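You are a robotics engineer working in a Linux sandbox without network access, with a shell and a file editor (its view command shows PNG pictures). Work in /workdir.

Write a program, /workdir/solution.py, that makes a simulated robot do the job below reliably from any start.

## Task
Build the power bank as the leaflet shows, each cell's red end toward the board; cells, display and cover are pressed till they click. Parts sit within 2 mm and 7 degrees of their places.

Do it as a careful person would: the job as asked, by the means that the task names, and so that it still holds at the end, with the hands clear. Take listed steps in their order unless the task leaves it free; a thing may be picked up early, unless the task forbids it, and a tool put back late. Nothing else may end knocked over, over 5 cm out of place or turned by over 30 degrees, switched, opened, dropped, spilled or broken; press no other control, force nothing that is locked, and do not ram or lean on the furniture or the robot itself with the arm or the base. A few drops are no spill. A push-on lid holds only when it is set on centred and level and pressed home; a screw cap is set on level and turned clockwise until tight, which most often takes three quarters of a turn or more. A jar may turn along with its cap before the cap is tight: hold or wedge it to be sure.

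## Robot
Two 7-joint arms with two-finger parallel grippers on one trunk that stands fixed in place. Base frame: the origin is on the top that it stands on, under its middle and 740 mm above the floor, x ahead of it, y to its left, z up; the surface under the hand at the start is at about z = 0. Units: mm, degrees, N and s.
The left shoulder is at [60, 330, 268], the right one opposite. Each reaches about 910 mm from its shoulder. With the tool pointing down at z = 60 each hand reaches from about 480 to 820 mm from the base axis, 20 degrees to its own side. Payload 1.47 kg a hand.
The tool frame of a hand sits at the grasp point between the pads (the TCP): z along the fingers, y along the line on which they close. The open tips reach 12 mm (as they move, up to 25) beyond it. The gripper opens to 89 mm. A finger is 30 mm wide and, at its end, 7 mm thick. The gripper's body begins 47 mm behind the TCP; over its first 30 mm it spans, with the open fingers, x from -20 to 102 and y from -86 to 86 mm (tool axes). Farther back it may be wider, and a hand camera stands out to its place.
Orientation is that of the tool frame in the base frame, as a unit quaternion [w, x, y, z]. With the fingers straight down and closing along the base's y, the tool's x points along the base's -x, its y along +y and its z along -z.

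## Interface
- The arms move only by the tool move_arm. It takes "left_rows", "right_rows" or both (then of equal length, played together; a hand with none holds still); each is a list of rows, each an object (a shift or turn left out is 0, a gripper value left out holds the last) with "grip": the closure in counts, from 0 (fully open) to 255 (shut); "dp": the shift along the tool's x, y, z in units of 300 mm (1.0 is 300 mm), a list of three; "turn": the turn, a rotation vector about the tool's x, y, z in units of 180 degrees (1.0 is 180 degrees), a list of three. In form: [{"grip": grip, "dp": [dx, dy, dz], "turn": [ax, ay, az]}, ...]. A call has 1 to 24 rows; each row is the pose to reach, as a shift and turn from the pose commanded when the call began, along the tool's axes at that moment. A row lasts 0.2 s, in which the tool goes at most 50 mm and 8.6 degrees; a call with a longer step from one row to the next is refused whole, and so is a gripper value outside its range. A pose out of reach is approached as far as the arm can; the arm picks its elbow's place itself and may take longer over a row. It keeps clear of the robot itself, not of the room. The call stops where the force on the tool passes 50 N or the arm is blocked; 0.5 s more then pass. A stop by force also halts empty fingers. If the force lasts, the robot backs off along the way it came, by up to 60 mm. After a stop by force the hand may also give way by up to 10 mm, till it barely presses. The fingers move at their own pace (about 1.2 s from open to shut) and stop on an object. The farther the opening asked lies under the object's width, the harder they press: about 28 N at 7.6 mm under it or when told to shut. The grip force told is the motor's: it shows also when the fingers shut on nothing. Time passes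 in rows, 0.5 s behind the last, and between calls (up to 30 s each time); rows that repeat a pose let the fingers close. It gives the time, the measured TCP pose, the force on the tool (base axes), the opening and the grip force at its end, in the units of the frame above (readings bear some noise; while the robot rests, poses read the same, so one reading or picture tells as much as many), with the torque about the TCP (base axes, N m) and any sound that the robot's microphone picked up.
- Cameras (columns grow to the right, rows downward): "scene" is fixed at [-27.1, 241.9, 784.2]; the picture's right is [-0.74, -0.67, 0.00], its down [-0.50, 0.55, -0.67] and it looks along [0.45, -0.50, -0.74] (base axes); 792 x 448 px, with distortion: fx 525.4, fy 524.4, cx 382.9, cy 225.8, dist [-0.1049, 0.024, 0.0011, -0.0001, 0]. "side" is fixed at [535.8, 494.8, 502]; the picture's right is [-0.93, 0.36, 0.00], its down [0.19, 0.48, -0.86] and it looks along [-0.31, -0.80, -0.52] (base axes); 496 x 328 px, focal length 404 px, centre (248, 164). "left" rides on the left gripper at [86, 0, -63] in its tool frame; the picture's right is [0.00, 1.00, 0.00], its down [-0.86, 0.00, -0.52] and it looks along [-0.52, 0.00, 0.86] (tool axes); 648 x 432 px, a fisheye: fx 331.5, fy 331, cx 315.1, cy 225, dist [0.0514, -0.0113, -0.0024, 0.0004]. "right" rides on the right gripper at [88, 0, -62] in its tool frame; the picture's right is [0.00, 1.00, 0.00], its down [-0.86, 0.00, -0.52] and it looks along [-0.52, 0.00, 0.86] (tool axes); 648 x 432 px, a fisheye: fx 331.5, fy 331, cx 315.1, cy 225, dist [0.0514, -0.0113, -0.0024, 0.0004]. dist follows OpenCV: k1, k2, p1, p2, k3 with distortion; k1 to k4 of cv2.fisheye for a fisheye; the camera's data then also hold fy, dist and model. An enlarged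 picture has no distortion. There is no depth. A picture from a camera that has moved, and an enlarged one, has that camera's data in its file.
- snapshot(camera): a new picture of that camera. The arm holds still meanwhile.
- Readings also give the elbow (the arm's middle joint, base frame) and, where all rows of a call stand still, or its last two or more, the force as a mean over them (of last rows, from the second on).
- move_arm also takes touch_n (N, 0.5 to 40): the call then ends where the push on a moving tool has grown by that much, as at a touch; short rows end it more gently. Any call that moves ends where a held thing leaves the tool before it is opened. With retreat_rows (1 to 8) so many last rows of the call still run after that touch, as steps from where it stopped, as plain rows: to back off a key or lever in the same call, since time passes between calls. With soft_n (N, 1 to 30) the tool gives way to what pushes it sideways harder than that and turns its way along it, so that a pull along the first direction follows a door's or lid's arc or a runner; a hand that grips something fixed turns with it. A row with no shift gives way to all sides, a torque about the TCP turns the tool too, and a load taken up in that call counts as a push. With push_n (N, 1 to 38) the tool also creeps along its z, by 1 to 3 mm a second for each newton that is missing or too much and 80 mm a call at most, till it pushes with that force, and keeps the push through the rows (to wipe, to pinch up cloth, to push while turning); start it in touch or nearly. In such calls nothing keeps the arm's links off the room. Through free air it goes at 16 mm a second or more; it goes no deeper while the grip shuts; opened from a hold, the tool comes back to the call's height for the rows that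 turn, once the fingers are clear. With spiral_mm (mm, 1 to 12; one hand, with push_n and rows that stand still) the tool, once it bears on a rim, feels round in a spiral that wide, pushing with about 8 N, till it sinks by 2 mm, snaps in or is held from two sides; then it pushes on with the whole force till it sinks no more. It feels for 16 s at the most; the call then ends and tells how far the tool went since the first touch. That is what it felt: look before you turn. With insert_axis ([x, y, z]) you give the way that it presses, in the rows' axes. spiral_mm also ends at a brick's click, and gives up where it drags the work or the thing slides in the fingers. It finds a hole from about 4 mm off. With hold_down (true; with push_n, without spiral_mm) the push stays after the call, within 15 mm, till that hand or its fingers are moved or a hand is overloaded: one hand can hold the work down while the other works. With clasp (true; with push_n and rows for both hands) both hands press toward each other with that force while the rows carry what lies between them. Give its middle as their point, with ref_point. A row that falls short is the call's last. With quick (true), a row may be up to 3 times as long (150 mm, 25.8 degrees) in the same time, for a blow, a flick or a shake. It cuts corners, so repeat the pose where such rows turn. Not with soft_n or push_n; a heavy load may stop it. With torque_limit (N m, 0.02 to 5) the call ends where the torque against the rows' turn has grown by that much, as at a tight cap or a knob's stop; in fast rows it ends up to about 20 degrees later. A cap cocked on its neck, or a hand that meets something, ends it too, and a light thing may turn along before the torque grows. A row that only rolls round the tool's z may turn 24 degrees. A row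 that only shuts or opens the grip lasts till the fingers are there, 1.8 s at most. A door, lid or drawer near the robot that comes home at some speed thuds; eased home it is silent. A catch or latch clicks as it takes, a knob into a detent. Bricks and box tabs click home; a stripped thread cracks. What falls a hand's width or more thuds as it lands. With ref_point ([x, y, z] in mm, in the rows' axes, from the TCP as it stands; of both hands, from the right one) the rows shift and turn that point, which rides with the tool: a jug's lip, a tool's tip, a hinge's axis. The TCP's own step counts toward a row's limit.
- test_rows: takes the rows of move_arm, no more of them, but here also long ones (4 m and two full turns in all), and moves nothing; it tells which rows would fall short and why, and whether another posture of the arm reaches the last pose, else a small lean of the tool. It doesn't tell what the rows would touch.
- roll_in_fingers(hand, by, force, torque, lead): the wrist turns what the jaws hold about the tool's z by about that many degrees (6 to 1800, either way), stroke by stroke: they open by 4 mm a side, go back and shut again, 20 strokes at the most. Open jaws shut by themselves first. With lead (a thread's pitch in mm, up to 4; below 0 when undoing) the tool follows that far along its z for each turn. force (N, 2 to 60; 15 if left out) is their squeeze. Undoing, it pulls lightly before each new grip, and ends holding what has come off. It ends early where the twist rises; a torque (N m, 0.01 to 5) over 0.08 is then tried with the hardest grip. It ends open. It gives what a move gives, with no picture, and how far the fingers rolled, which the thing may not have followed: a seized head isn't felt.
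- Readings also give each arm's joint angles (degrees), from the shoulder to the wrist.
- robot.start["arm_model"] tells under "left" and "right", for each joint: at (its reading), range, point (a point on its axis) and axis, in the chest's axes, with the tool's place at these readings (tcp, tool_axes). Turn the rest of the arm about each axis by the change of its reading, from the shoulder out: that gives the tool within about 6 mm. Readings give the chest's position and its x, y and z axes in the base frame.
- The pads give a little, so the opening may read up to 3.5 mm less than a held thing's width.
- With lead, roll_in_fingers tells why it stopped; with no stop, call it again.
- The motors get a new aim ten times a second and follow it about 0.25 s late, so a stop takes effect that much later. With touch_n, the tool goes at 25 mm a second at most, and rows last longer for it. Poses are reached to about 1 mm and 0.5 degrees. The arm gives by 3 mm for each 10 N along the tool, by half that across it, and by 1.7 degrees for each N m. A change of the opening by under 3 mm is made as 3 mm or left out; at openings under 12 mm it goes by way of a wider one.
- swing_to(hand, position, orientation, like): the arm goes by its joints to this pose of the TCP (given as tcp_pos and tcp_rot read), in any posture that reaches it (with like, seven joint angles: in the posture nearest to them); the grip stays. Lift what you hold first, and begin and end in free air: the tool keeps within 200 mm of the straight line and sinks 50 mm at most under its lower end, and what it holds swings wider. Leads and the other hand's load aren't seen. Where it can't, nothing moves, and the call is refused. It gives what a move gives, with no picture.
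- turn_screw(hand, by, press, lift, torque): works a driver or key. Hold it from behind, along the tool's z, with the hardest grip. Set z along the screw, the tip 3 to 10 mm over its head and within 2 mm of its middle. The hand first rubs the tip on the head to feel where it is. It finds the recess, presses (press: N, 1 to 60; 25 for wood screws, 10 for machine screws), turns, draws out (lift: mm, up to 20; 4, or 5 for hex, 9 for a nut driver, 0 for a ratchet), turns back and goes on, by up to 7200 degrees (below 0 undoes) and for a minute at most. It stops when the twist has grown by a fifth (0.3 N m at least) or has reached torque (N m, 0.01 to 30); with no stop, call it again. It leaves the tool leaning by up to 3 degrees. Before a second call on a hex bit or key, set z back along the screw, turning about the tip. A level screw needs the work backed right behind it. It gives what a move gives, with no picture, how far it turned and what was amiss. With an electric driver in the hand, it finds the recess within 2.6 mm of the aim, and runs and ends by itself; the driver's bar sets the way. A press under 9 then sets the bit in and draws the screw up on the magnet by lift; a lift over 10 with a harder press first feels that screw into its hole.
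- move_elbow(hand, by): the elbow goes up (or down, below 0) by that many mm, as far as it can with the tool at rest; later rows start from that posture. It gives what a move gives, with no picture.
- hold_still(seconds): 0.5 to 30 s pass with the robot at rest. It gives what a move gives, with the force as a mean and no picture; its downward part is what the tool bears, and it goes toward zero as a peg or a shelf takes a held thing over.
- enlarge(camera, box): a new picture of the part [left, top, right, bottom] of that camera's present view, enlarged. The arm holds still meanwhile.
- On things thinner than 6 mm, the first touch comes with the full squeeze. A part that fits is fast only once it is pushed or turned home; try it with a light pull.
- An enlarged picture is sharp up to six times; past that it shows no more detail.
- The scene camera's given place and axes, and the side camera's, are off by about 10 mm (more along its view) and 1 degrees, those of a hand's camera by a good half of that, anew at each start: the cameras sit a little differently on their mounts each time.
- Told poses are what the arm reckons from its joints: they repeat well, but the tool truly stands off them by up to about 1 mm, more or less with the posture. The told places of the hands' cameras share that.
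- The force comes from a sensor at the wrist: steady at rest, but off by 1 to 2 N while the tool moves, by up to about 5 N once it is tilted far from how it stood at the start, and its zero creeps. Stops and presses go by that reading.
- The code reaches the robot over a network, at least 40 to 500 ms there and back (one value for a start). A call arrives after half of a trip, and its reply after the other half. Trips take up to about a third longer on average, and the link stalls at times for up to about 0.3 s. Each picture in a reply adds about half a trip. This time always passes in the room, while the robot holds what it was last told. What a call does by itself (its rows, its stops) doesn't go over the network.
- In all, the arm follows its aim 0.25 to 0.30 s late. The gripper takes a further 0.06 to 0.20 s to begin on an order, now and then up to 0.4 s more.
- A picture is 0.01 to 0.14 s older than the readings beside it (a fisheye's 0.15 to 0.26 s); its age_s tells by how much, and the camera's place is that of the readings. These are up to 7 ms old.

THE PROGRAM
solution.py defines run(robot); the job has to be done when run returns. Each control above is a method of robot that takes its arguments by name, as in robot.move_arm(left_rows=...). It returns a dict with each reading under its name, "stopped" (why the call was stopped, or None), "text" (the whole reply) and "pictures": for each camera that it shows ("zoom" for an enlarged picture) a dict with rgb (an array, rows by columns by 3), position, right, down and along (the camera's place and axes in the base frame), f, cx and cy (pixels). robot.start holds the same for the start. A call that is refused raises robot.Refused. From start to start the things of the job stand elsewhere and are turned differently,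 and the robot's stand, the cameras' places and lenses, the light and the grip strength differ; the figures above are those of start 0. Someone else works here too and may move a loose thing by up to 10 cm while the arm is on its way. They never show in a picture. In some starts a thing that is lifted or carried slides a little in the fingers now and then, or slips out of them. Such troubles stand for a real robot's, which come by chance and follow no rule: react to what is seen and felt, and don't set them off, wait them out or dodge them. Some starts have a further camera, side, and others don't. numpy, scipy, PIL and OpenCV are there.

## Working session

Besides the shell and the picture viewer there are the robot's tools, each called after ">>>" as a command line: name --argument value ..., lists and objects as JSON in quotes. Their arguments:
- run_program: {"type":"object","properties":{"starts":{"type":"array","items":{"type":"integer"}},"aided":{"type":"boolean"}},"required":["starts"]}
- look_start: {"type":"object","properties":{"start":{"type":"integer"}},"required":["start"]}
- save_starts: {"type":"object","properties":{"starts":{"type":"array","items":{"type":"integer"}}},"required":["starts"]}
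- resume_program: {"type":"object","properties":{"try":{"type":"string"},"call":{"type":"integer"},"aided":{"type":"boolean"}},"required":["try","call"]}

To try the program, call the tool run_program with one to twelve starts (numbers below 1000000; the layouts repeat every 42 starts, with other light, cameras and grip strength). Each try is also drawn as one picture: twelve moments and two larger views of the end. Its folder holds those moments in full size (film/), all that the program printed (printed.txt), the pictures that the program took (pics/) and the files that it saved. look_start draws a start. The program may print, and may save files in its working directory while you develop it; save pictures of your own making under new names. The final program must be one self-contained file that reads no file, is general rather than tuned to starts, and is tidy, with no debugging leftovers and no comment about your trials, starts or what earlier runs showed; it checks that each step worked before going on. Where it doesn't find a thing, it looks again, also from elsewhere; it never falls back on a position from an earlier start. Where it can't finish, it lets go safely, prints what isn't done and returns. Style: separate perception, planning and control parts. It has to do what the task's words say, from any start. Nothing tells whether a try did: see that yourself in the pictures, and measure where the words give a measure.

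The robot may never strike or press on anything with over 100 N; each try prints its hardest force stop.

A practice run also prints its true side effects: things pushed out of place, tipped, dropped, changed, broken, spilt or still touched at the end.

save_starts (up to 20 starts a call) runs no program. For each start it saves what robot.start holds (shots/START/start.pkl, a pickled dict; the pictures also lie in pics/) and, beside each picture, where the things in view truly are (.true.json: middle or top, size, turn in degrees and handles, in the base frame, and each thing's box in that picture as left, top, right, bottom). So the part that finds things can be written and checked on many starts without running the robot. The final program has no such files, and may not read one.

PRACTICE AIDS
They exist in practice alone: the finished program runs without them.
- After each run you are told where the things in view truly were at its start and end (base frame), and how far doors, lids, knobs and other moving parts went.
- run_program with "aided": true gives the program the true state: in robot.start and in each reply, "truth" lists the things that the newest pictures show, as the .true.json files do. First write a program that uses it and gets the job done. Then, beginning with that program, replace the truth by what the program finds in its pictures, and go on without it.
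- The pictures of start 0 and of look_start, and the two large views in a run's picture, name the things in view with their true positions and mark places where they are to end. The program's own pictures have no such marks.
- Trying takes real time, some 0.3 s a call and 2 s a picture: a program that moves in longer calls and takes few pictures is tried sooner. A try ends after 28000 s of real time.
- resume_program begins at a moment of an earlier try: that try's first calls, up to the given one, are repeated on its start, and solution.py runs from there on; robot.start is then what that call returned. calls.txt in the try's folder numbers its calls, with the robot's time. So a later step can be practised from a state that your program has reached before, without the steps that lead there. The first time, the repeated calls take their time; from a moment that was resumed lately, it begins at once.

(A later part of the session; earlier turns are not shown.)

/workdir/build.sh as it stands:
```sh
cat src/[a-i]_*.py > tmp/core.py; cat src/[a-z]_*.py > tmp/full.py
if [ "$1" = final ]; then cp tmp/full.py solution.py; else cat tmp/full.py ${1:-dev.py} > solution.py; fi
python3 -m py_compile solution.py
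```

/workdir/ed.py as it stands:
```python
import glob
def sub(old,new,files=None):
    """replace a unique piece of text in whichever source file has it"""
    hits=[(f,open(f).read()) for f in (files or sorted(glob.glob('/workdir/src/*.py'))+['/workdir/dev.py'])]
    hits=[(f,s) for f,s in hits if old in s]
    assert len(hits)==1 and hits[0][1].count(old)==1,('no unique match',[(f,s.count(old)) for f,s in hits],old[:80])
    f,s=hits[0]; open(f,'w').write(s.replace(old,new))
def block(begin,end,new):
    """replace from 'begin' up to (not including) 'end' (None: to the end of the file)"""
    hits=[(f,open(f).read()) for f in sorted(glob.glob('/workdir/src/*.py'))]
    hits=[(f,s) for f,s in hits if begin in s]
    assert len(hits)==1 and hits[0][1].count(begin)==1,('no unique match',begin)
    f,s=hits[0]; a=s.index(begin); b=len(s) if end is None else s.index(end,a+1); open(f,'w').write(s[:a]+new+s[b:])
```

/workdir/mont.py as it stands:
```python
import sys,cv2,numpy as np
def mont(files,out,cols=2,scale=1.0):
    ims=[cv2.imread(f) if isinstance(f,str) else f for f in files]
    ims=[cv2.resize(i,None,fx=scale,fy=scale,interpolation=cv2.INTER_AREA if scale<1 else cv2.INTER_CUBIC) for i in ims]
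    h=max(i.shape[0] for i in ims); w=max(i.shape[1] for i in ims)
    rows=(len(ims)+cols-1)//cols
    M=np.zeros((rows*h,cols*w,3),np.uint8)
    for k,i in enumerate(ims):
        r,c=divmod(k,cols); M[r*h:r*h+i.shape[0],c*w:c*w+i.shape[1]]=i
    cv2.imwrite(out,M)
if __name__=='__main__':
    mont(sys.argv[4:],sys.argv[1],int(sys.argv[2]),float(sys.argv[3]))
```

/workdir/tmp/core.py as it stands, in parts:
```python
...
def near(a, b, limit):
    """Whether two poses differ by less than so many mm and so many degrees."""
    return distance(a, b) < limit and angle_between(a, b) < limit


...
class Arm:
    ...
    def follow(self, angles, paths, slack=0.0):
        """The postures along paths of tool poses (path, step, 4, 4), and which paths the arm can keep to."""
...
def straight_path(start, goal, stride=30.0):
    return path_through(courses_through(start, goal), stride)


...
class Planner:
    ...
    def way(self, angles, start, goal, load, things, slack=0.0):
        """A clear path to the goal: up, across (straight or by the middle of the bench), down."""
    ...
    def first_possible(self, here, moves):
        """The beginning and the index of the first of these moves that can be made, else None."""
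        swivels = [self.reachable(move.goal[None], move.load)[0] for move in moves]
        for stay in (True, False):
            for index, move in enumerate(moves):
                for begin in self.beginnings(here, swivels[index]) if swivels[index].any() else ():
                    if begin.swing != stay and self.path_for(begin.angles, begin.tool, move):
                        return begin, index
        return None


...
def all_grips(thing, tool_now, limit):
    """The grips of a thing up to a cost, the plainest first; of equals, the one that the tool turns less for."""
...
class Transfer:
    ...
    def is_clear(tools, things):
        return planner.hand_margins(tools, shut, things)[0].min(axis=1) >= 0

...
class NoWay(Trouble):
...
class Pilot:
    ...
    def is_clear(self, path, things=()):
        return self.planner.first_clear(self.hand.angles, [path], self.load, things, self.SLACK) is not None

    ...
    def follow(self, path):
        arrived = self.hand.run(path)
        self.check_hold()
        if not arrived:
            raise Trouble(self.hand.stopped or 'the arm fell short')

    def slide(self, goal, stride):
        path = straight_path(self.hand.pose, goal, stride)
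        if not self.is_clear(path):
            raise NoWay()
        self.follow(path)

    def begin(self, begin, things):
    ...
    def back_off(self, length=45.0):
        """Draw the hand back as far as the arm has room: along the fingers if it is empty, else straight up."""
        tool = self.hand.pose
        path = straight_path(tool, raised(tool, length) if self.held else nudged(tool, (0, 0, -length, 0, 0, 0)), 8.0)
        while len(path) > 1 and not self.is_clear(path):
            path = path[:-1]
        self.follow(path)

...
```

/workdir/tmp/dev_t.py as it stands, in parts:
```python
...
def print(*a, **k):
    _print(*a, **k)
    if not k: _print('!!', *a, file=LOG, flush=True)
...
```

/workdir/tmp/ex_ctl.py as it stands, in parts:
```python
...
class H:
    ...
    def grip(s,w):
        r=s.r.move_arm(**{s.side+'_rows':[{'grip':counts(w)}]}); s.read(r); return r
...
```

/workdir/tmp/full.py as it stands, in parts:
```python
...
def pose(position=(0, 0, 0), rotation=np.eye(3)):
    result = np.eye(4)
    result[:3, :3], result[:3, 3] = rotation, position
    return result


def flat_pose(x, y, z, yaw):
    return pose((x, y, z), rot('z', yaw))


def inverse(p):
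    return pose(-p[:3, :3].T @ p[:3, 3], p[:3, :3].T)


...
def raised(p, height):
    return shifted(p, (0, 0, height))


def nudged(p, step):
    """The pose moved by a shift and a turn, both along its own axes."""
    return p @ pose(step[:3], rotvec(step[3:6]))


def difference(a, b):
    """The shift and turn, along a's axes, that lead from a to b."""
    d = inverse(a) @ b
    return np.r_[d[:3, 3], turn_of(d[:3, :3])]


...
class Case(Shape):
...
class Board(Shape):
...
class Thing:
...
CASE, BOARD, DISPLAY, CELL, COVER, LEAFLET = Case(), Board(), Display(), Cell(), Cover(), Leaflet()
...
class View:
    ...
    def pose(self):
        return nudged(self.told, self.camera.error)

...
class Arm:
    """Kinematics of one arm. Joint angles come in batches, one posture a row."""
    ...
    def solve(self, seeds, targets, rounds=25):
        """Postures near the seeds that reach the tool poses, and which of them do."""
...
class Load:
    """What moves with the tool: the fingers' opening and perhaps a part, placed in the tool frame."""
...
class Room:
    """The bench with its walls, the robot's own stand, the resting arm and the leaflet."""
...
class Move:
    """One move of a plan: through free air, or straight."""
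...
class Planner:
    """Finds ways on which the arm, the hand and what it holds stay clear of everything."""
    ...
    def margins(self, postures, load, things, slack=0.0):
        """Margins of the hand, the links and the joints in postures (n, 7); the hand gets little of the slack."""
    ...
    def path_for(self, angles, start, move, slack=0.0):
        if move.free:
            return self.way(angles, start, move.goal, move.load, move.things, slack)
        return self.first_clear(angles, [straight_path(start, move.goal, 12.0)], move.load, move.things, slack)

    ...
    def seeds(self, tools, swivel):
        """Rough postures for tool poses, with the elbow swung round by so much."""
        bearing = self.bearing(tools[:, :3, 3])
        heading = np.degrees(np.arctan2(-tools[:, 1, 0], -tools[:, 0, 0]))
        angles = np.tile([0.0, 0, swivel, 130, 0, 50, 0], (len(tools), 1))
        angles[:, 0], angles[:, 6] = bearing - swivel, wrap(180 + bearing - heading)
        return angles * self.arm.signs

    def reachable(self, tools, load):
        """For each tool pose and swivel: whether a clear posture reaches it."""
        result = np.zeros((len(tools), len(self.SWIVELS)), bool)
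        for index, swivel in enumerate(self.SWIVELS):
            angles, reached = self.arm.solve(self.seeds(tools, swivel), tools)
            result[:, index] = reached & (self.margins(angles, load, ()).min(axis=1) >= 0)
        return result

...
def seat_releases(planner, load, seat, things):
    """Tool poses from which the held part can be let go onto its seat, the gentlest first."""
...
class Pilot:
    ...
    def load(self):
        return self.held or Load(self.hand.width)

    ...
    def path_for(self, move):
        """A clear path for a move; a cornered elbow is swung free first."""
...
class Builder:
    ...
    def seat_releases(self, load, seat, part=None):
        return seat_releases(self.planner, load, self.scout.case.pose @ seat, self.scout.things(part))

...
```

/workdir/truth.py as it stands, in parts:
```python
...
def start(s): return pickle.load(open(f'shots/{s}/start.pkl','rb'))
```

View /workdir/tmp/a.png

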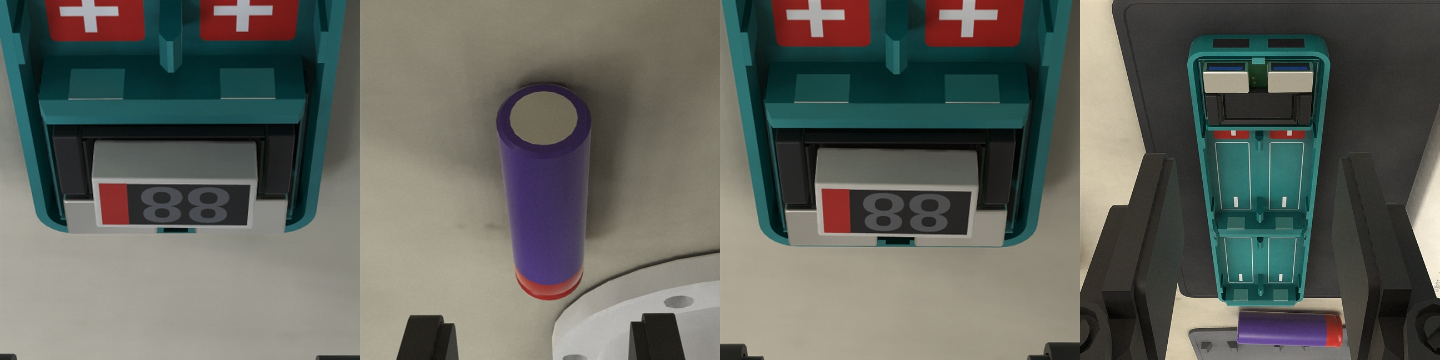

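```bash
cd /workdir && python3 tmp/fits.py full 063_start126 85 86 2>&1 | tail -2; cp tmp/a.png tmp/b.png; python3 tmp/fits.py full 063_start133 61 2>&1 | tail -2; python3 -c "
import cv2,numpy as np
a,b=cv2.imread('tmp/b.png'),cv2.imread('tmp/a.png'); print(a.shape,b.shape)
f=lambda i:cv2.resize(i,(int(i.shape[1]*400/i.shape[0]),400))
cv2.imwrite('tmp/a.png',np.hstack([f(a),f(b)]))"; grep -v "  fit" runs/063_start133/log.txt | grep -B12 -A22 "met something" | cut -c1-190 | grep -v hold_still
```

```text
(480, 1440, 3) (480, 1440, 3)
  #205 move_arm 10 {}  [334.9 -50.2 149.9] w 0.0 F [ 0.9 -0.5  0. ]   [  8 -11  36 140   9  49  -7] 
  #206 swing_to 0 {}  [334.6 -49.7  99.8] w 0.0 F [ 0.5 -0.5  0.1]   [ 31  -3  15 143   1  39  -1] [ 31.  -3.  15. 143.   1.  39.  -1.]
  #207 move_arm 1 {} grip 171 [334.6 -49.8  99.9] w 28.9 F [ 0.6 -0.4  0. ]    
  #208 move_arm 10 {}  [ 305.5 -169.    95.3] w 28.9 F [ 0.4  0.  -0.3]   [ 20 -20  14 160   8  43  50] 
  #209 move_arm 10 {}  [ 275.2 -287.8   90.4] w 28.9 F [ 0.2 -0.1 -0.3]   [ -1 -35  15 170  11  50  95] 
  #210 move_arm 10 {}  [ 247.6 -407.4   85.7] w 28.9 F [ 0.7 -0.7  0. ]   [-32 -37  17 172   7  52 137] 
  #211 move_arm 1 {}  [ 243.1 -418.7   84.9] w 28.9 F [ 0.7 -0.6  0. ]    
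> plan cell(233.1 -420.8 9.0 | 0.0 -0.0 -167.5)
< plan 0.4s cost 6 open 29.4 swing False (233.9 -420.6 31.0 | -180.0 -10.0 -167.5)
  #214 move_arm 4 {}  [ 237.8 -419.1   53.3] w 28.9 F [ 0.6 -0.5  0.1]    
  #215 move_arm 10 {'touch_n': 4.0}  [ 236.5 -420.1   44.9] w 28.9 F [ 0.2 -0.2  0.7]  stopped in row 6 (right hand): the force on the tool changed [-37 -28  19 176   6  39 142] 
!! cell: the fingers met something on the way to the cell
  #216 move_arm 5 {}  [ 242.3 -418.3   79.7] w 28.9 F [ 0.4  0.  -0.1]    
> review
  #217 move_arm 10 {}  [ 272.5 -299.1   85.4] w 28.9 F [ 0.5 -0.7  0.3]   [ -5 -35  16 171  11  50  99] 
  #218 move_arm 10 {}  [ 302.1 -180.4   93.5] w 28.9 F [ 0.6 -0.7  0.3]   [ 17 -21  16 161  10  43  54] 
  #219 move_arm 10 {}  [331.7 -62.6  99.6] w 28.9 F [ 0.5 -0.6  0. ]   [ 28  -4  16 145   3  39   4] 
  #220 move_arm 1 {}  [335.1 -49.3  99.7] w 28.9 F [ 0.6 -0.4  0.1]    
  #221 move_arm 1 {} grip 0 [334.5 -50.2  99.5] w 88.8 F [ 0.6 -0.8 -0.1]    
  #222 move_arm 10 {}  [ 340.7 -301.7  110.9] w 88.8 F [ 0.7 -0.5  0.4]   [ 11 -27  -6 164  -3  43 -34] 
  #223 move_arm 5 {}  [ 243.  -409.7  113.1] w 88.8 F [ 0.4 -0.4 -0.1]    
> sweep
  snapshot p63 (243.3 -409.7 113.2 | 180.0 0.3 42.1)
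< sweep 0.5s leaflet 0.75 (578.4 -109.0 0.0 | 0.0 0.0 -90.9)
< review 1.5s 
> fetch cell
> plan cell(282.9 -432.4 9.7 | 0.0 -0.9 -168.8)
< plan 0.6s cost 8 open 29.4 swing False (282.7 -429.5 30.0 | 172.0 0.9 11.2)
  #228 move_arm 1 {} grip 171 [ 243.3 -409.7  113.1] w 29.2 F [ 0.7 -0.5  0. ]    
  #229 move_arm 5 {}  [ 282.5 -421.1   83.7] w 29.2 F [ 0.4 -0.2  0.1]    
> plan cell(283.4 -432.5 9.6 | 0.0 0.4 -168.4)
< plan 0.4s cost 8 open 29.4 swing False (282.6 -429.7 29.9 | 172.0 -0.4 11.6)
```

View /workdir/tmp/a.png

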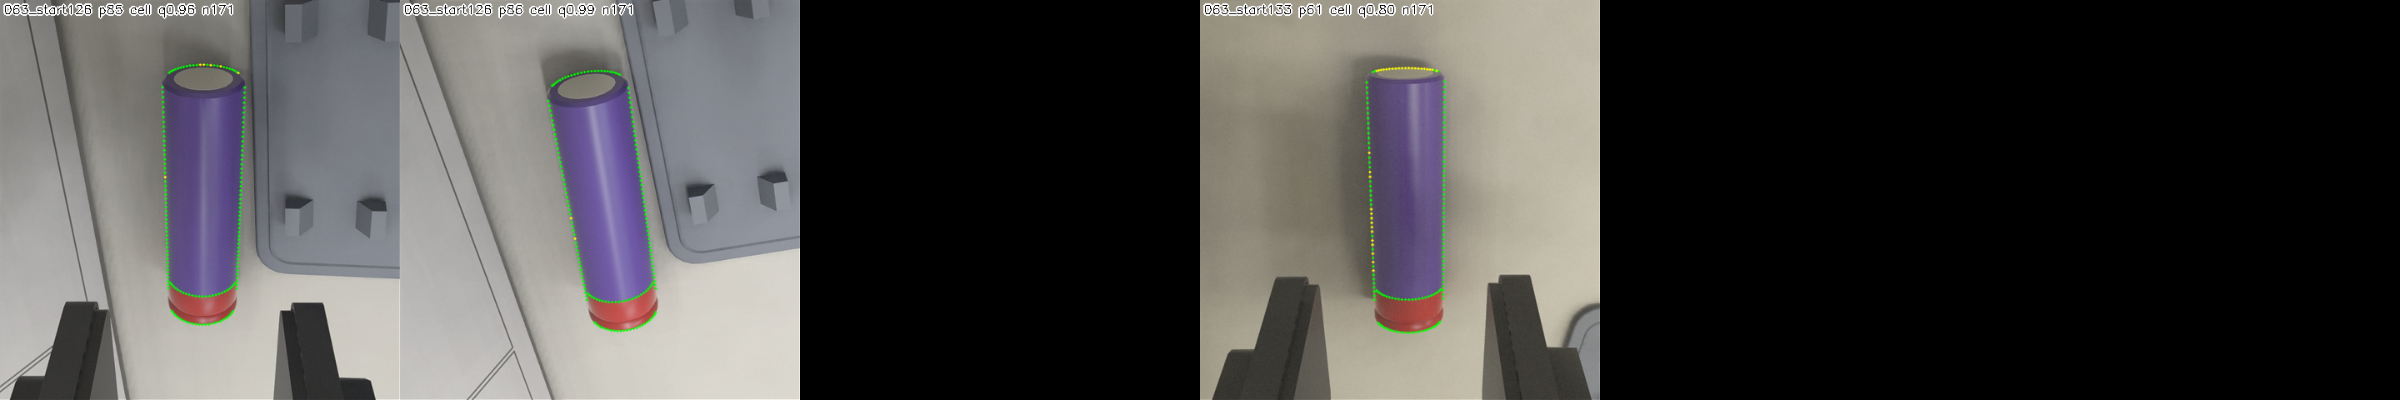

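```bash
cd /workdir && cat > tmp/seat1.py <<'EOF'
import sys; sys.path.insert(0,'.'); sys.path.insert(0,'tmp')
from full import *
import pickle,time
np.set_printoptions(precision=1,suppress=True,linewidth=200)
st=pickle.load(open('shots/0/start.pkl','rb'))
arm,left=Arm(st,'right'),Arm(st,'left')
P=Planner(arm,Room(arm.shoulder,left.shoulder)); P.room.leaflet=Thing(LEAFLET,flat_pose(633.9,-164.4,0,-90.3))
E=lambda x,y,z,a,b,c: pose((x,y,z),Rotation.from_euler('xyz',(a,b,c),degrees=True).as_matrix())
case=Thing(CASE,E(274.6,-188.6,3.5,-1.5,-2.3,32.7)); board=Thing(BOARD,E(215.7,-226.5,8.2,-.6,-1.8,31.6))
off=np.clip(difference(Case.BOARD_SEAT,inverse(case.pose)@board.pose),-Case.BOARD_ROOM,Case.BOARD_ROOM); seat=case.pose@nudged(Case.BOARD_SEAT,off)@Board.DISPLAY_SEAT
tool=E(404.8,87.9,40.3,180,10,-74.3); load=Load(24,DISPLAY,inverse(tool)@E(404.6,88.6,10.3,0,0,-74.3))
tool=raised(tool,22); ang=arm.solve([[31,28,18,117,1,31,120]],tool)[0][0]; things=(case,board)
for r in seat_releases(P,load,seat,things):
    for h in (0,8,22,40):
        g=raised(r,h); f=P.path_for(ang,tool,Move(g,load,things,True))
        print(h,P.reachable(g[None],load)*1,f and f[1])
        if h==22:
            for s in P.SWIVELS:
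                a=arm.solve(P.seeds(g[None],s),g[None])[0]; m=P.margins(a,load,())[0]; print('   ',a,m.argmin(),len(m),m.min())
EOF
OMP_NUM_THREADS=1 timeout 200 python3 tmp/seat1.py
```

```text
0 [[0 0 0 0 0]] [ 20.1 -30.5  20.6 177.3  14.9  40.5  -6.3]
8 [[0 0 0 0 0]] [ 20.3 -33.1  20.1 176.9  14.7  43.4  -6.4]
22 [[0 0 0 0 0]] [ 20.6 -37.1  19.2 176.1  14.1  48.2  -6.4]
    [[ 23.9 -36.6  14.7 176.3  10.5  47.7  -3.9]] 90 198 -4.613708163605452
    [[ 48.2 -36.9 -18.2 176.1 -15.9  48.5  14.3]] 90 198 -76.34338134534732
    [[  0.6 -44.6  45.3 174.5  36.1  55.  -22.1]] 183 198 -12.72674079933229
    [[ 70.4 -45.3 -46.6 174.2 -39.3  56.7  31.2]] 90 198 -141.69909613368827
    [[ -4.8 -48.6  52.1 173.8  42.2  58.6 -26.8]] 183 198 -17.32099815181843
40 [[0 0 0 0 0]] [ 19.4 -41.8  19.8 174.8  14.7  54.1  -7.5]
```

```bash
cd /workdir && cat > tmp/e79.py <<'EOF'
from ed import *
sub('''        """The beginning and the index of the first of these moves that can be made, else None."""
''', '''        """The beginning and the index of the first of these moves that can be made, else None.

        The fixed swivels may miss a narrow way, so the first few moves are tried from here in any case."""
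''')
sub("if swivels[index].any() else ():", "if index < 5 or swivels[index].any() else ():")
sub('''        tool = self.hand.pose
        grips = [grip for grip in all_grips(thing, tool, limit) if (not hovering or near(grip.hover, tool, 25))
                 and not any(near(grip.tool, failed, 5) for failed in self.failed_grips)]
''', '''        """A way to take a thing; the more grips have failed, the more the next one has to differ from them."""
        tool, unlike = self.hand.pose, min(3 + 2 * len(self.failed_grips), 13)
        grips = [grip for grip in all_grips(thing, tool, limit) if (not hovering or near(grip.hover, tool, 25))
                 and not any(near(grip.tool, failed, unlike) for failed in self.failed_grips)]
''')
EOF
PYTHONPATH=. python3 tmp/e79.py && sh build.sh && awk 'length>120' src/*.py
```

```text
(no output)
```

>>> run_program --starts '[126,134,135,136,137,138,139,140]'

```text
start 126: the program ran to its end; ended at 551 s after 349 calls; force stops 0; side effects: none; picture: runs/064_start126/film.png
truly, at the start (base frame, mm): power bank case middle [273.0, -187.0, 10.0], turned 33.0 degrees; charger board middle [332.0, 69.0, 14.0], turned -74.0 degrees; purple cell middle [475.0, -428.0, 9.0], turned -163.0 degrees; purple cell middle [198.0, -352.0, 9.0], turned 13.0 degrees; purple cell middle [362.0, -451.0, 9.0], turned -157.0 degrees; purple cell middle [506.0, -304.0, 9.0], turned -94.0 degrees; charge display middle [404.0, 89.0, 14.0], turned -74.0 degrees; power bank cover middle [407.0, -145.0, 10.0], turned -95.0 degrees; cell mat middle [399.0, -323.0, 4.0], turned -90.0 degrees; black work mat middle [358.0, -141.0, 2.0], turned -95.0 degrees; small parts mat middle [365.0, 78.0, 5.0], turned -74.0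 degrees; power bank leaflet middle [631.0, -164.0, 133.0], turned -89.0 degrees; scrap tray middle [399.0, 213.0, 11.0], turned -90.0 degrees
truly, at the end (base frame, mm): power bank case middle [274.0, -186.0, 9.0], turned 34.0 degrees; charger board middle [215.0, -226.0, 14.0], turned 34.0 degrees; purple cell middle [321.0, -167.0, 14.0], turned 34.0 degrees; purple cell middle [263.0, -207.0, 14.0], turned 34.0 degrees; purple cell middle [309.0, -149.0, 14.0], turned 35.0 degrees; purple cell middle [250.0, -189.0, 15.0], turned 34.0 degrees; charge display middle [218.0, -224.0, 19.0], turned 34.0 degrees; power bank cover middle [274.0, -186.0, 20.0], turned 34.0 degrees; black work mat middle [358.0, -141.0, 2.0], turned -95.0 degrees; small parts mat middle [365.0, 78.0, 5.0], turned -74.0 degrees; power bank leaflet middle [631.0, -164.0, 133.0], turned -89.0 degrees; scrap tray middle [399.0, 213.0, 11.0], turned -90.0 degrees; cell mat middle [399.0, -323.0, 4.0], turned -90.0 degrees; phone cover middle [369.0, 398.0, 29.0], turned -90.0 degrees; blue battery middle [429.0, 590.0, 14.0], turned -90.0 degrees; green parts mat middle [389.0, 590.0, 5.0], turned -90.0 degrees
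board: the board lies askew
cell: the fingers met something on the way to the cell
cell: the fingers met something on the way to the cell
cell: the cell lies askew
The power bank is built.
calls 349 pictures 85 cpu 69

start 134: the program ran to its end; ended at 525 s after 360 calls; force stops 0; side effects: none; picture: runs/064_start134/film.png
truly, at the start (base frame, mm): power bank case middle [277.0, -181.0, 8.0], turned 62.0 degrees; charger board middle [407.0, 67.0, 14.0], turned -87.0 degrees; purple cell middle [377.0, -416.0, 9.0], turned -160.0 degrees; purple cell middle [531.0, -222.0, 9.0], turned 93.0 degrees; purple cell middle [237.0, -342.0, 9.0], turned -102.0 degrees; purple cell middle [413.0, -155.0, 12.0], turned 60.0 degrees; charge display middle [481.0, 71.0, 14.0], turned -87.0 degrees; power bank cover middle [411.0, -44.0, 9.0], turned 3.0 degrees; small parts mat middle [441.0, 69.0, 5.0], turned -87.0 degrees; black work mat middle [404.0, -138.0, 2.0], turned -90.0 degrees; power bank leaflet middle [647.0, -174.0, 133.0], turned -92.0 degrees; cell mat middle [399.0, -323.0, 4.0], turned -90.0 degrees; scrap tray middle [399.0, 213.0, 11.0], turned -90.0 degrees
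truly, at the end (base frame, mm): power bank case middle [279.0, -177.0, 8.0], turned 62.0 degrees; charger board middle [245.0, -240.0, 11.0], turned 63.0 degrees; purple cell middle [312.0, -137.0, 14.0], turned 62.0 degrees; purple cell middle [292.0, -127.0, 13.0], turned 62.0 degrees; purple cell middle [279.0, -200.0, 13.0], turned 62.0 degrees; purple cell middle [259.0, -190.0, 12.0], turned 62.0 degrees; charge display middle [247.0, -236.0, 17.0], turned 62.0 degrees; power bank cover middle [278.0, -177.0, 19.0], turned 62.0 degrees; black work mat middle [404.0, -138.0, 2.0], turned -90.0 degrees; small parts mat middle [441.0, 69.0, 5.0], turned -87.0 degrees; scrap tray middle [399.0, 213.0, 11.0], turned -90.0 degrees; cell mat middle [399.0, -323.0, 4.0], turned -90.0 degrees; power bank leaflet middle [647.0, -174.0, 133.0], turned -92.0 degrees; phone cover middle [369.0, 398.0, 29.0], turned -90.0 degrees; green parts mat middle [389.0, 590.0, 5.0], turned -90.0 degrees; orange phone leaflet middle [633.0, 398.0, 133.0], turned -90.0 degrees
display: the display slipped out of the fingers
display: the display lay on a wrong face and was tipped over
The power bank is built.
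calls 360 pictures 102 cpu 79

start 135: the program ran to its end; ended at 494 s after 315 calls; force stops 0; side effects: none; picture: runs/064_start135/film.png
truly, at the start (base frame, mm): power bank case middle [262.0, -138.0, 10.0], turned -90.0 degrees; charger board middle [285.0, 35.0, 14.0], turned -84.0 degrees; purple cell middle [165.0, -72.0, 9.0], turned 159.0 degrees; purple cell middle [265.0, -421.0, 9.0], turned -166.0 degrees; purple cell middle [71.0, -202.0, 9.0], turned -46.0 degrees; purple cell middle [159.0, -157.0, 9.0], turned 130.0 degrees; charge display middle [358.0, 43.0, 14.0], turned -84.0 degrees; power bank cover middle [377.0, -137.0, 10.0], turned 104.0 degrees; power bank leaflet middle [542.0, -93.0, 133.0], turned -90.0 degrees; cell mat middle [299.0, -323.0, 4.0], turned -90.0 degrees; small parts mat middle [319.0, 39.0, 5.0], turned -84.0 degrees; black work mat middle [304.0, -138.0, 2.0], turned -90.0 degrees; scrap tray middle [299.0, 213.0, 11.0], turned -90.0 degrees; orange phone leaflet middle [533.0, 398.0, 133.0], turned -90.0 degrees
truly, at the end (base frame, mm): power bank case middle [264.0, -136.0, 9.0], turned -90.0 degrees; charger board middle [264.0, -65.0, 14.0], turned -90.0 degrees; purple cell middle [253.0, -115.0, 14.0], turned -90.0 degrees; purple cell middle [253.0, -186.0, 14.0], turned -90.0 degrees; purple cell middle [275.0, -186.0, 14.0], turned -91.0 degrees; purple cell middle [275.0, -115.0, 14.0], turned -90.0 degrees; charge display middle [264.0, -69.0, 19.0], turned -90.0 degrees; power bank cover middle [264.0, -136.0, 20.0], turned -90.0 degrees; small parts mat middle [319.0, 39.0, 5.0], turned -84.0 degrees; black work mat middle [304.0, -138.0, 2.0], turned -90.0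 degrees; power bank leaflet middle [542.0, -93.0, 133.0], turned -90.0 degrees; scrap tray middle [299.0, 213.0, 11.0], turned -90.0 degrees; cell mat middle [299.0, -323.0, 4.0], turned -90.0 degrees; orange phone leaflet middle [533.0, 398.0, 133.0], turned -90.0 degrees; phone cover middle [269.0, 398.0, 29.0], turned -90.0 degrees; green parts mat middle [289.0, 590.0, 5.0], turned -90.0 degrees
The power bank is built.
calls 315 pictures 79 cpu 69

start 136: the program ran to its end; ended at 450 s after 296 calls; force stops 0; side effects: none; picture: runs/064_start136/film.png
truly, at the start (base frame, mm): power bank case middle [259.0, -81.0, 8.0], turned 165.0 degrees; charger board middle [265.0, 35.0, 14.0], turned -81.0 degrees; purple cell middle [270.0, -429.0, 9.0], turned -43.0 degrees; purple cell middle [242.0, -213.0, 9.0], turned 140.0 degrees; purple cell middle [394.0, -63.0, 12.0], turned 79.0 degrees; purple cell middle [364.0, -422.0, 9.0], turned 150.0 degrees; charge display middle [338.0, 46.0, 14.0], turned -81.0 degrees; power bank cover middle [285.0, -293.0, 9.0], turned 173.0 degrees; cell mat middle [395.0, -313.0, 4.0], turned -92.0 degrees; power bank leaflet middle [627.0, -157.0, 133.0], turned -86.0 degrees; small parts mat middle [299.0, 40.0, 5.0], turned -81.0 degrees; black work mat middle [402.0, -136.0, 2.0], turned -90.0 degrees; scrap tray middle [399.0, 213.0, 11.0], turned -90.0 degrees
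truly, at the end (base frame, mm): power bank case middle [261.0, -79.0, 8.0], turned 165.0 degrees; charger board middle [329.0, -97.0, 14.0], turned 165.0 degrees; purple cell middle [215.0, -55.0, 12.0], turned 165.0 degrees; purple cell middle [278.0, -95.0, 13.0], turned 164.0 degrees; purple cell middle [284.0, -73.0, 13.0], turned 165.0 degrees; purple cell middle [209.0, -76.0, 12.0], turned 165.0 degrees; charge display middle [325.0, -96.0, 19.0], turned 165.0 degrees; power bank cover middle [260.0, -79.0, 19.0], turned 165.0 degrees; small parts mat middle [299.0, 40.0, 5.0], turned -81.0 degrees; black work mat middle [402.0, -136.0, 2.0], turned -90.0 degrees; power bank leaflet middle [627.0, -157.0, 133.0], turned -86.0 degrees; scrap tray middle [399.0, 213.0, 11.0], turned -90.0 degrees; cell mat middle [395.0, -313.0, 4.0], turned -91.0 degrees; phone cover middle [369.0, 398.0, 29.0], turned -90.0 degrees; blue battery middle [429.0, 590.0, 14.0], turned -90.0 degrees; green parts mat middle [389.0, 590.0, 5.0], turned -90.0 degrees
cell: there is no clear way
cell: there is no clear way
The power bank is built.
calls 296 pictures 82 cpu 46

start 137: the program ran to its end; ended at 411 s after 273 calls; force stops 0; side effects: none; picture: runs/064_start137/film.png
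truly, at the start (base frame, mm): power bank case middle [350.0, -191.0, 10.0], turned 92.0 degrees; charger board middle [334.0, 93.0, 14.0], turned -88.0 degrees; purple cell middle [251.0, -169.0, 9.0], turned 104.0 degrees; purple cell middle [195.0, -64.0, 9.0], turned -134.0 degrees; purple cell middle [307.0, -420.0, 9.0], turned 55.0 degrees; purple cell middle [186.0, -176.0, 9.0], turned -155.0 degrees; charge display middle [408.0, 96.0, 14.0], turned -88.0 degrees; power bank cover middle [457.0, -135.0, 10.0], turned 71.0 degrees; power bank leaflet middle [647.0, -58.0, 133.0], turned -91.0 degrees; black work mat middle [415.0, -139.0, 2.0], turned -96.0 degrees; small parts mat middle [368.0, 94.0, 5.0], turned -88.0 degrees; cell mat middle [399.0, -323.0, 4.0], turned -90.0 degrees; scrap tray middle [399.0, 213.0, 11.0], turned -90.0 degrees
truly, at the end (base frame, mm): power bank case middle [352.0, -191.0, 9.0], turned 91.0 degrees; charger board middle [353.0, -263.0, 14.0], turned 91.0 degrees; purple cell middle [363.0, -212.0, 14.0], turned 92.0 degrees; purple cell middle [362.0, -141.0, 14.0], turned 91.0 degrees; purple cell middle [340.0, -141.0, 14.0], turned 92.0 degrees; purple cell middle [341.0, -212.0, 14.0], turned 92.0 degrees; charge display middle [353.0, -258.0, 19.0], turned 91.0 degrees; power bank cover middle [352.0, -191.0, 20.0], turned 91.0 degrees; black work mat middle [415.0, -139.0, 2.0], turned -96.0 degrees; small parts mat middle [368.0, 94.0, 5.0], turned -88.0 degrees; power bank leaflet middle [647.0, -58.0, 133.0], turned -91.0 degrees; scrap tray middle [399.0, 213.0, 11.0], turned -90.0 degrees; cell mat middle [399.0, -323.0, 4.0], turned -90.0 degrees; phone cover middle [369.0, 398.0, 29.0], turned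 -90.0 degrees; green parts mat middle [389.0, 590.0, 5.0], turned -90.0 degrees; orange phone leaflet middle [633.0, 398.0, 133.0], turned -90.0 degrees
The power bank is built.
calls 273 pictures 70 cpu 36

start 138: the program ran to its end; ended at 421 s after 299 calls; force stops 0; side effects: none; picture: runs/064_start138/film.png
truly, at the start (base frame, mm): power bank case middle [380.0, -136.0, 10.0], turned -92.0 degrees; charger board middle [258.0, 73.0, 14.0], turned -107.0 degrees; purple cell middle [335.0, -452.0, 9.0], turned -161.0 degrees; purple cell middle [249.0, -189.0, 9.0], turned -166.0 degrees; purple cell middle [479.0, -419.0, 9.0], turned -141.0 degrees; purple cell middle [253.0, -322.0, 9.0], turned 60.0 degrees; charge display middle [329.0, 51.0, 14.0], turned -107.0 degrees; power bank cover middle [493.0, -145.0, 10.0], turned 102.0 degrees; power bank leaflet middle [656.0, -128.0, 133.0], turned -90.0 degrees; cell mat middle [399.0, -323.0, 4.0], turned -90.0 degrees; black work mat middle [422.0, -137.0, 2.0], turned -92.0 degrees; small parts mat middle [290.0, 63.0, 5.0], turned -107.0 degrees; scrap tray middle [399.0, 213.0, 11.0], turned -90.0 degrees
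truly, at the end (base frame, mm): power bank case middle [383.0, -135.0, 9.0], turned -92.0 degrees; charger board middle [385.0, -64.0, 14.0], turned -92.0 degrees; purple cell middle [392.0, -185.0, 14.0], turned -91.0 degrees; purple cell middle [373.0, -114.0, 14.0], turned -92.0 degrees; purple cell middle [370.0, -185.0, 14.0], turned -92.0 degrees; purple cell middle [395.0, -114.0, 14.0], turned -93.0 degrees; charge display middle [385.0, -68.0, 19.0], turned -92.0 degrees; power bank cover middle [383.0, -135.0, 20.0], turned -92.0 degrees; small parts mat middle [290.0, 63.0, 5.0], turned -107.0 degrees; black work mat middle [423.0, -137.0, 2.0], turned -92.0 degrees; scrap tray middle [399.0, 213.0, 11.0], turned -90.0 degrees; power bank leaflet middle [656.0, -128.0, 133.0], turned -90.0 degrees; cell mat middle [399.0, -323.0, 4.0], turned -90.0 degrees; phone cover middle [369.0, 398.0, 29.0], turned -90.0 degrees; blue battery middle [429.0, 590.0, 14.0], turned -90.0 degrees; green parts mat middle [389.0, 590.0, 5.0], turned -90.0 degrees
cell: the fingers shut at 10 mm, not on the cell
The power bank is built.
calls 299 pictures 78 cpu 48

start 139: the program ran to its end; ended at 490 s after 357 calls; force stops 0; side effects: none; picture: runs/064_start139/film.png
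truly, at the start (base frame, mm): power bank case middle [367.0, -131.0, 10.0], turned -89.0 degrees; charger board middle [398.0, 56.0, 14.0], turned -77.0 degrees; purple cell middle [535.0, -292.0, 9.0], turned -92.0 degrees; purple cell middle [293.0, -198.0, 11.0], turned -163.0 degrees; purple cell middle [238.0, -115.0, 9.0], turned 133.0 degrees; purple cell middle [402.0, -452.0, 9.0], turned 23.0 degrees; charge display middle [470.0, 73.0, 14.0], turned -77.0 degrees; power bank cover middle [459.0, -129.0, 10.0], turned -89.0 degrees; small parts mat middle [431.0, 64.0, 5.0], turned -77.0 degrees; scrap tray middle [399.0, 213.0, 11.0], turned -90.0 degrees; black work mat middle [409.0, -130.0, 2.0], turned -89.0 degrees; cell mat middle [399.0, -323.0, 4.0], turned -90.0 degrees; power bank leaflet middle [645.0, -175.0, 133.0], turned -93.0 degrees; phone cover middle [369.0, 398.0, 29.0], turned -90.0 degrees
truly, at the end (base frame, mm): power bank case middle [368.0, -130.0, 9.0], turned -89.0 degrees; charger board middle [367.0, -59.0, 14.0], turned -89.0 degrees; purple cell middle [358.0, -180.0, 14.0], turned -89.0 degrees; purple cell middle [357.0, -109.0, 14.0], turned -89.0 degrees; purple cell middle [379.0, -109.0, 14.0], turned -88.0 degrees; purple cell middle [381.0, -180.0, 14.0], turned -89.0 degrees; charge display middle [367.0, -63.0, 19.0], turned -89.0 degrees; power bank cover middle [368.0, -130.0, 20.0], turned -88.0 degrees; black work mat middle [409.0, -130.0, 2.0], turned -89.0 degrees; small parts mat middle [431.0, 64.0, 5.0], turned -77.0 degrees; scrap tray middle [399.0, 213.0, 11.0], turned -90.0 degrees; cell mat middle [399.0, -323.0, 4.0], turned -90.0 degrees; power bank leaflet middle [645.0, -175.0, 133.0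], turned -93.0 degrees; phone cover middle [369.0, 398.0, 29.0], turned -90.0 degrees; blue battery middle [429.0, 590.0, 14.0], turned -90.0 degrees; green parts mat middle [389.0, 590.0, 5.0], turned -90.0 degrees
cover: the fingers met something on the way to the cover
The power bank is built.
calls 357 pictures 98 cpu 56

start 140: the program ran to its end; ended at 457 s after 299 calls; force stops 0; side effects: none; picture: runs/064_start140/film.png
truly, at the start (base frame, mm): power bank case middle [220.0, -90.0, 7.0], turned 67.0 degrees; charger board middle [400.0, 90.0, 14.0], turned -103.0 degrees; purple cell middle [392.0, -336.0, 12.0], turned -95.0 degrees; purple cell middle [308.0, -421.0, 9.0], turned 18.0 degrees; purple cell middle [184.0, -316.0, 9.0], turned 147.0 degrees; purple cell middle [306.0, -317.0, 12.0], turned 0.0 degrees; charge display middle [472.0, 73.0, 14.0], turned -103.0 degrees; power bank cover middle [482.0, -128.0, 10.0], turned -94.0 degrees; cell mat middle [390.0, -316.0, 4.0], turned -96.0 degrees; black work mat middle [401.0, -125.0, 2.0], turned -93.0 degrees; small parts mat middle [433.0, 82.0, 5.0], turned -103.0 degrees; power bank leaflet middle [636.0, -176.0, 133.0], turned -92.0 degrees; scrap tray middle [399.0, 213.0, 11.0], turned -90.0 degrees
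truly, at the end (base frame, mm): power bank case middle [224.0, -86.0, 7.0], turned 68.0 degrees; charger board middle [196.0, -152.0, 11.0], turned 68.0 degrees; purple cell middle [205.0, -102.0, 11.0], turned 68.0 degrees; purple cell middle [233.0, -36.0, 11.0], turned 68.0 degrees; purple cell middle [253.0, -44.0, 11.0], turned 68.0 degrees; purple cell middle [226.0, -110.0, 11.0], turned 68.0 degrees; charge display middle [198.0, -148.0, 16.0], turned 68.0 degrees; power bank cover middle [224.0, -86.0, 17.0], turned 67.0 degrees; black work mat middle [401.0, -125.0, 2.0], turned -93.0 degrees; small parts mat middle [433.0, 82.0, 5.0], turned -103.0 degrees; scrap tray middle [399.0, 213.0, 11.0], turned -90.0 degrees; cell mat middle [390.0, -316.0, 4.0], turned -96.0 degrees; power bank leaflet middle [636.0, -176.0, 133.0], turned -92.0 degrees; phone cover middle [369.0, 398.0, 29.0], turned -90.0 degrees; blue battery middle [429.0, 590.0, 14.0], turned -90.0 degrees; green parts mat middle [389.0, 590.0, 5.0], turned -90.0 degrees
cell: there is no clear way
The power bank is built.
calls 299 pictures 81 cpu 54
```

```bash
cd /workdir && for r in 064_start136 064_start140; do grep -v "  fit\|hold_still" runs/$r/log.txt | grep -B7 -A4 "no clear way" | cut -c1-150; echo; done;  grep -v "hold_still" runs/064_start139/log.txt | grep -v "move_arm [0-9]* {}  " | grep -B6 -A9 "met something" | cut -c1-150
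```

```text
  #218 move_arm 1 {} grip 228 [ 363.9 -422.    29.6] w 18.0 F [ 0.2  0.2 -0.6]    
  #219 move_arm 3 {}  [ 363.5 -421.7   51.1] w 18.0 F [-0.3 -0.1 -1.4]    
< fetch 0.9s 
> place cell
  #220 move_arm 10 {}  [ 332.4 -177.3   67. ] w 18.0 F [-0.1  0.1 -1. ]   [-14 -16  48 160  22  34  37] 
  #221 move_arm 6 {}  [207.6 -80.   69. ] w 18.0 F [ 0.3 -0.4 -1.1]    
  #225 move_arm 2 {}  [207.3 -81.6  52.6] w 18.0 F [-0.3 -0.2 -0.8]    
!! cell: there is no clear way
  #229 move_arm 3 {}  [206.3 -81.5  74.3] w 18.0 F [-0.3 -0.3 -1.1]    
> review
  #230 move_arm 4 {}  [221.  -84.2 112.1] w 18.0 F [-0.1 -0.4 -1.2]    
< review 0.7s 
> place cell
  #233 move_arm 2 {}  [209.2 -78.7  69.6] w 18.0 F [ 0.  -0.2 -1. ]    
  #237 move_arm 2 {}  [207.1 -79.1  54.2] w 18.0 F [-0.2  0.1 -1.1]    
!! cell: there is no clear way
  #241 move_arm 3 {}  [206.7 -78.6  76.8] w 18.0 F [-0.1  0.  -1.3]    
> review
  #242 move_arm 5 {}  [217.7 -89.4 111.6] w 18.0 F [ 0.1  0.3 -1.4]    
< review 0.8s 

  #228 move_arm 9 {'touch_n': 4.0}  [ 306.5 -420.4   30.2] w 28.8 F [-0.4  0.1  0.5]   [-32 -13  15 170   8  23 137] 
  #229 move_arm 1 {} grip 228 [ 306.2 -420.3   29.9] w 17.9 F [-0.8  0.2  0.5]    
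  #230 move_arm 3 {}  [ 305.9 -420.5   52.1] w 17.9 F [-0.5  0.2 -0.2]    
< fetch 0.9s 
> place cell
  #231 move_arm 10 {}  [ 257.9 -173.2   64.5] w 17.9 F [-0.6  0.1 -0.3]   [ 10 -28  35 170  27  37 150] 
  #232 move_arm 5 {}  [230.2 -37.   67.5] w 17.9 F [-0.7 -0.3 -0.1]    
!! cell: there is no clear way
> review
  #236 move_arm 5 {}  [232.9 -50.5 111.6] w 17.9 F [-0.8  0.  -0.3]    
< review 1.2s 
> place cell

  #296 move_arm 1 {} grip 89 [ 364.6 -118.9  112. ] w 58.0 F [ 0.5 -0.4  0.1]    
  fit p76 refit cover span 3 q 0.94 n 358 (457.9 -128.8 2.5 | 0.0 -0.0 -88.4) d [-0.6 -1.4 -0.7  0.  -0.   0.1]
  fit p76 refit cover span 3 q 0.94 n 358 (457.9 -128.8 2.4 | 0.4 -0.2 -88.5) d [-0.5 -1.4 -0.8  0.4 -0.2  0.1]
> plan cover(457.9 -128.8 2.5 | 0.0 -0.0 -88.4)
< plan 0.2s cost 0 open 58.0 swing False (457.9 -128.8 29.0 | 180.0 0.0 91.6)
  #302 move_arm 9 {'touch_n': 4.0}  [ 458.6 -129.    37.7] w 58.0 F [ 0.3 -0.6  1.1]  stopped in row 8 (right hand): the force on the tool changed [-2
!! cover: the fingers met something on the way to the cover
> review
  #304 move_arm 1 {} grip 0 [ 458.1 -129.    72.4] w 88.7 F [ 0.4 -0.3  0.2]    
  fit p77 refit case span 3 q 0.89 n 516 (366.4 -131.3 1.5 | -0.1 -0.0 -88.4) d [-0.4 -0.6 -0.9 -0.1 -0.1  0.3]
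  fit p77 refit case span 3 q 0.95 n 516 (366.2 -131.4 1.3 | -0.9 -0.2 -88.4) d [-0.3 -0.8 -1.1 -0.9 -0.3  0.2]
  fit p78 refit cover span 3 q 0.07 n 358 (458.2 -127.2 2.5 | 0.0 -0.0 -88.8) d [-1.5  0.4 -0.  -0.  -0.  -0.3]
  fit p78 refit cover span 3 q 0.06 n 358 (457.7 -128.4 -2.8 | 0.7 -1.2 -88.3) d [-0.4 -0.1 -5.4  0.7 -1.2  0.1]
  fit p78 refit cover span 12 q 0.06 n 358 (450.7 -117.8 3.3 | 0.0 -0.0 -103.8) d [-11.2  -6.9   0.8  -0.   -0.  -15.4]
  fit p78 refit cover span 12 q 0.07 n 358 (450.0 -117.5 3.1 | -5.4 0.8 -103.5) d [-11.5  -7.5   0.6  -5.3   1.5 -15. ]
> sweep
```

```bash
cd /workdir && cat > tmp/e80.py <<'EOF'
from ed import *
sub('''        path = straight_path(self.hand.pose, goal, stride)
        if not self.is_clear(path):
            raise NoWay()
        self.follow(path)
''', '''        """Go straight to a pose so near that the planner's margins cover the way."""
        self.follow(straight_path(self.hand.pose, goal, stride))
''')
EOF
PYTHONPATH=. python3 tmp/e80.py && sh build.sh && grep -n "slide(" src/*.py
```

```text
src/i_hand.py:169:    def slide(self, goal, stride):
src/j_task.py:503:        pilot.slide(raised(release, 4), 3.0)
src/j_task.py:556:            pilot.slide(shifted(touching, -3 * way), 5.0)
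src/j_task.py:560:        pilot.slide(raised(touching, 12), 8.0)
```

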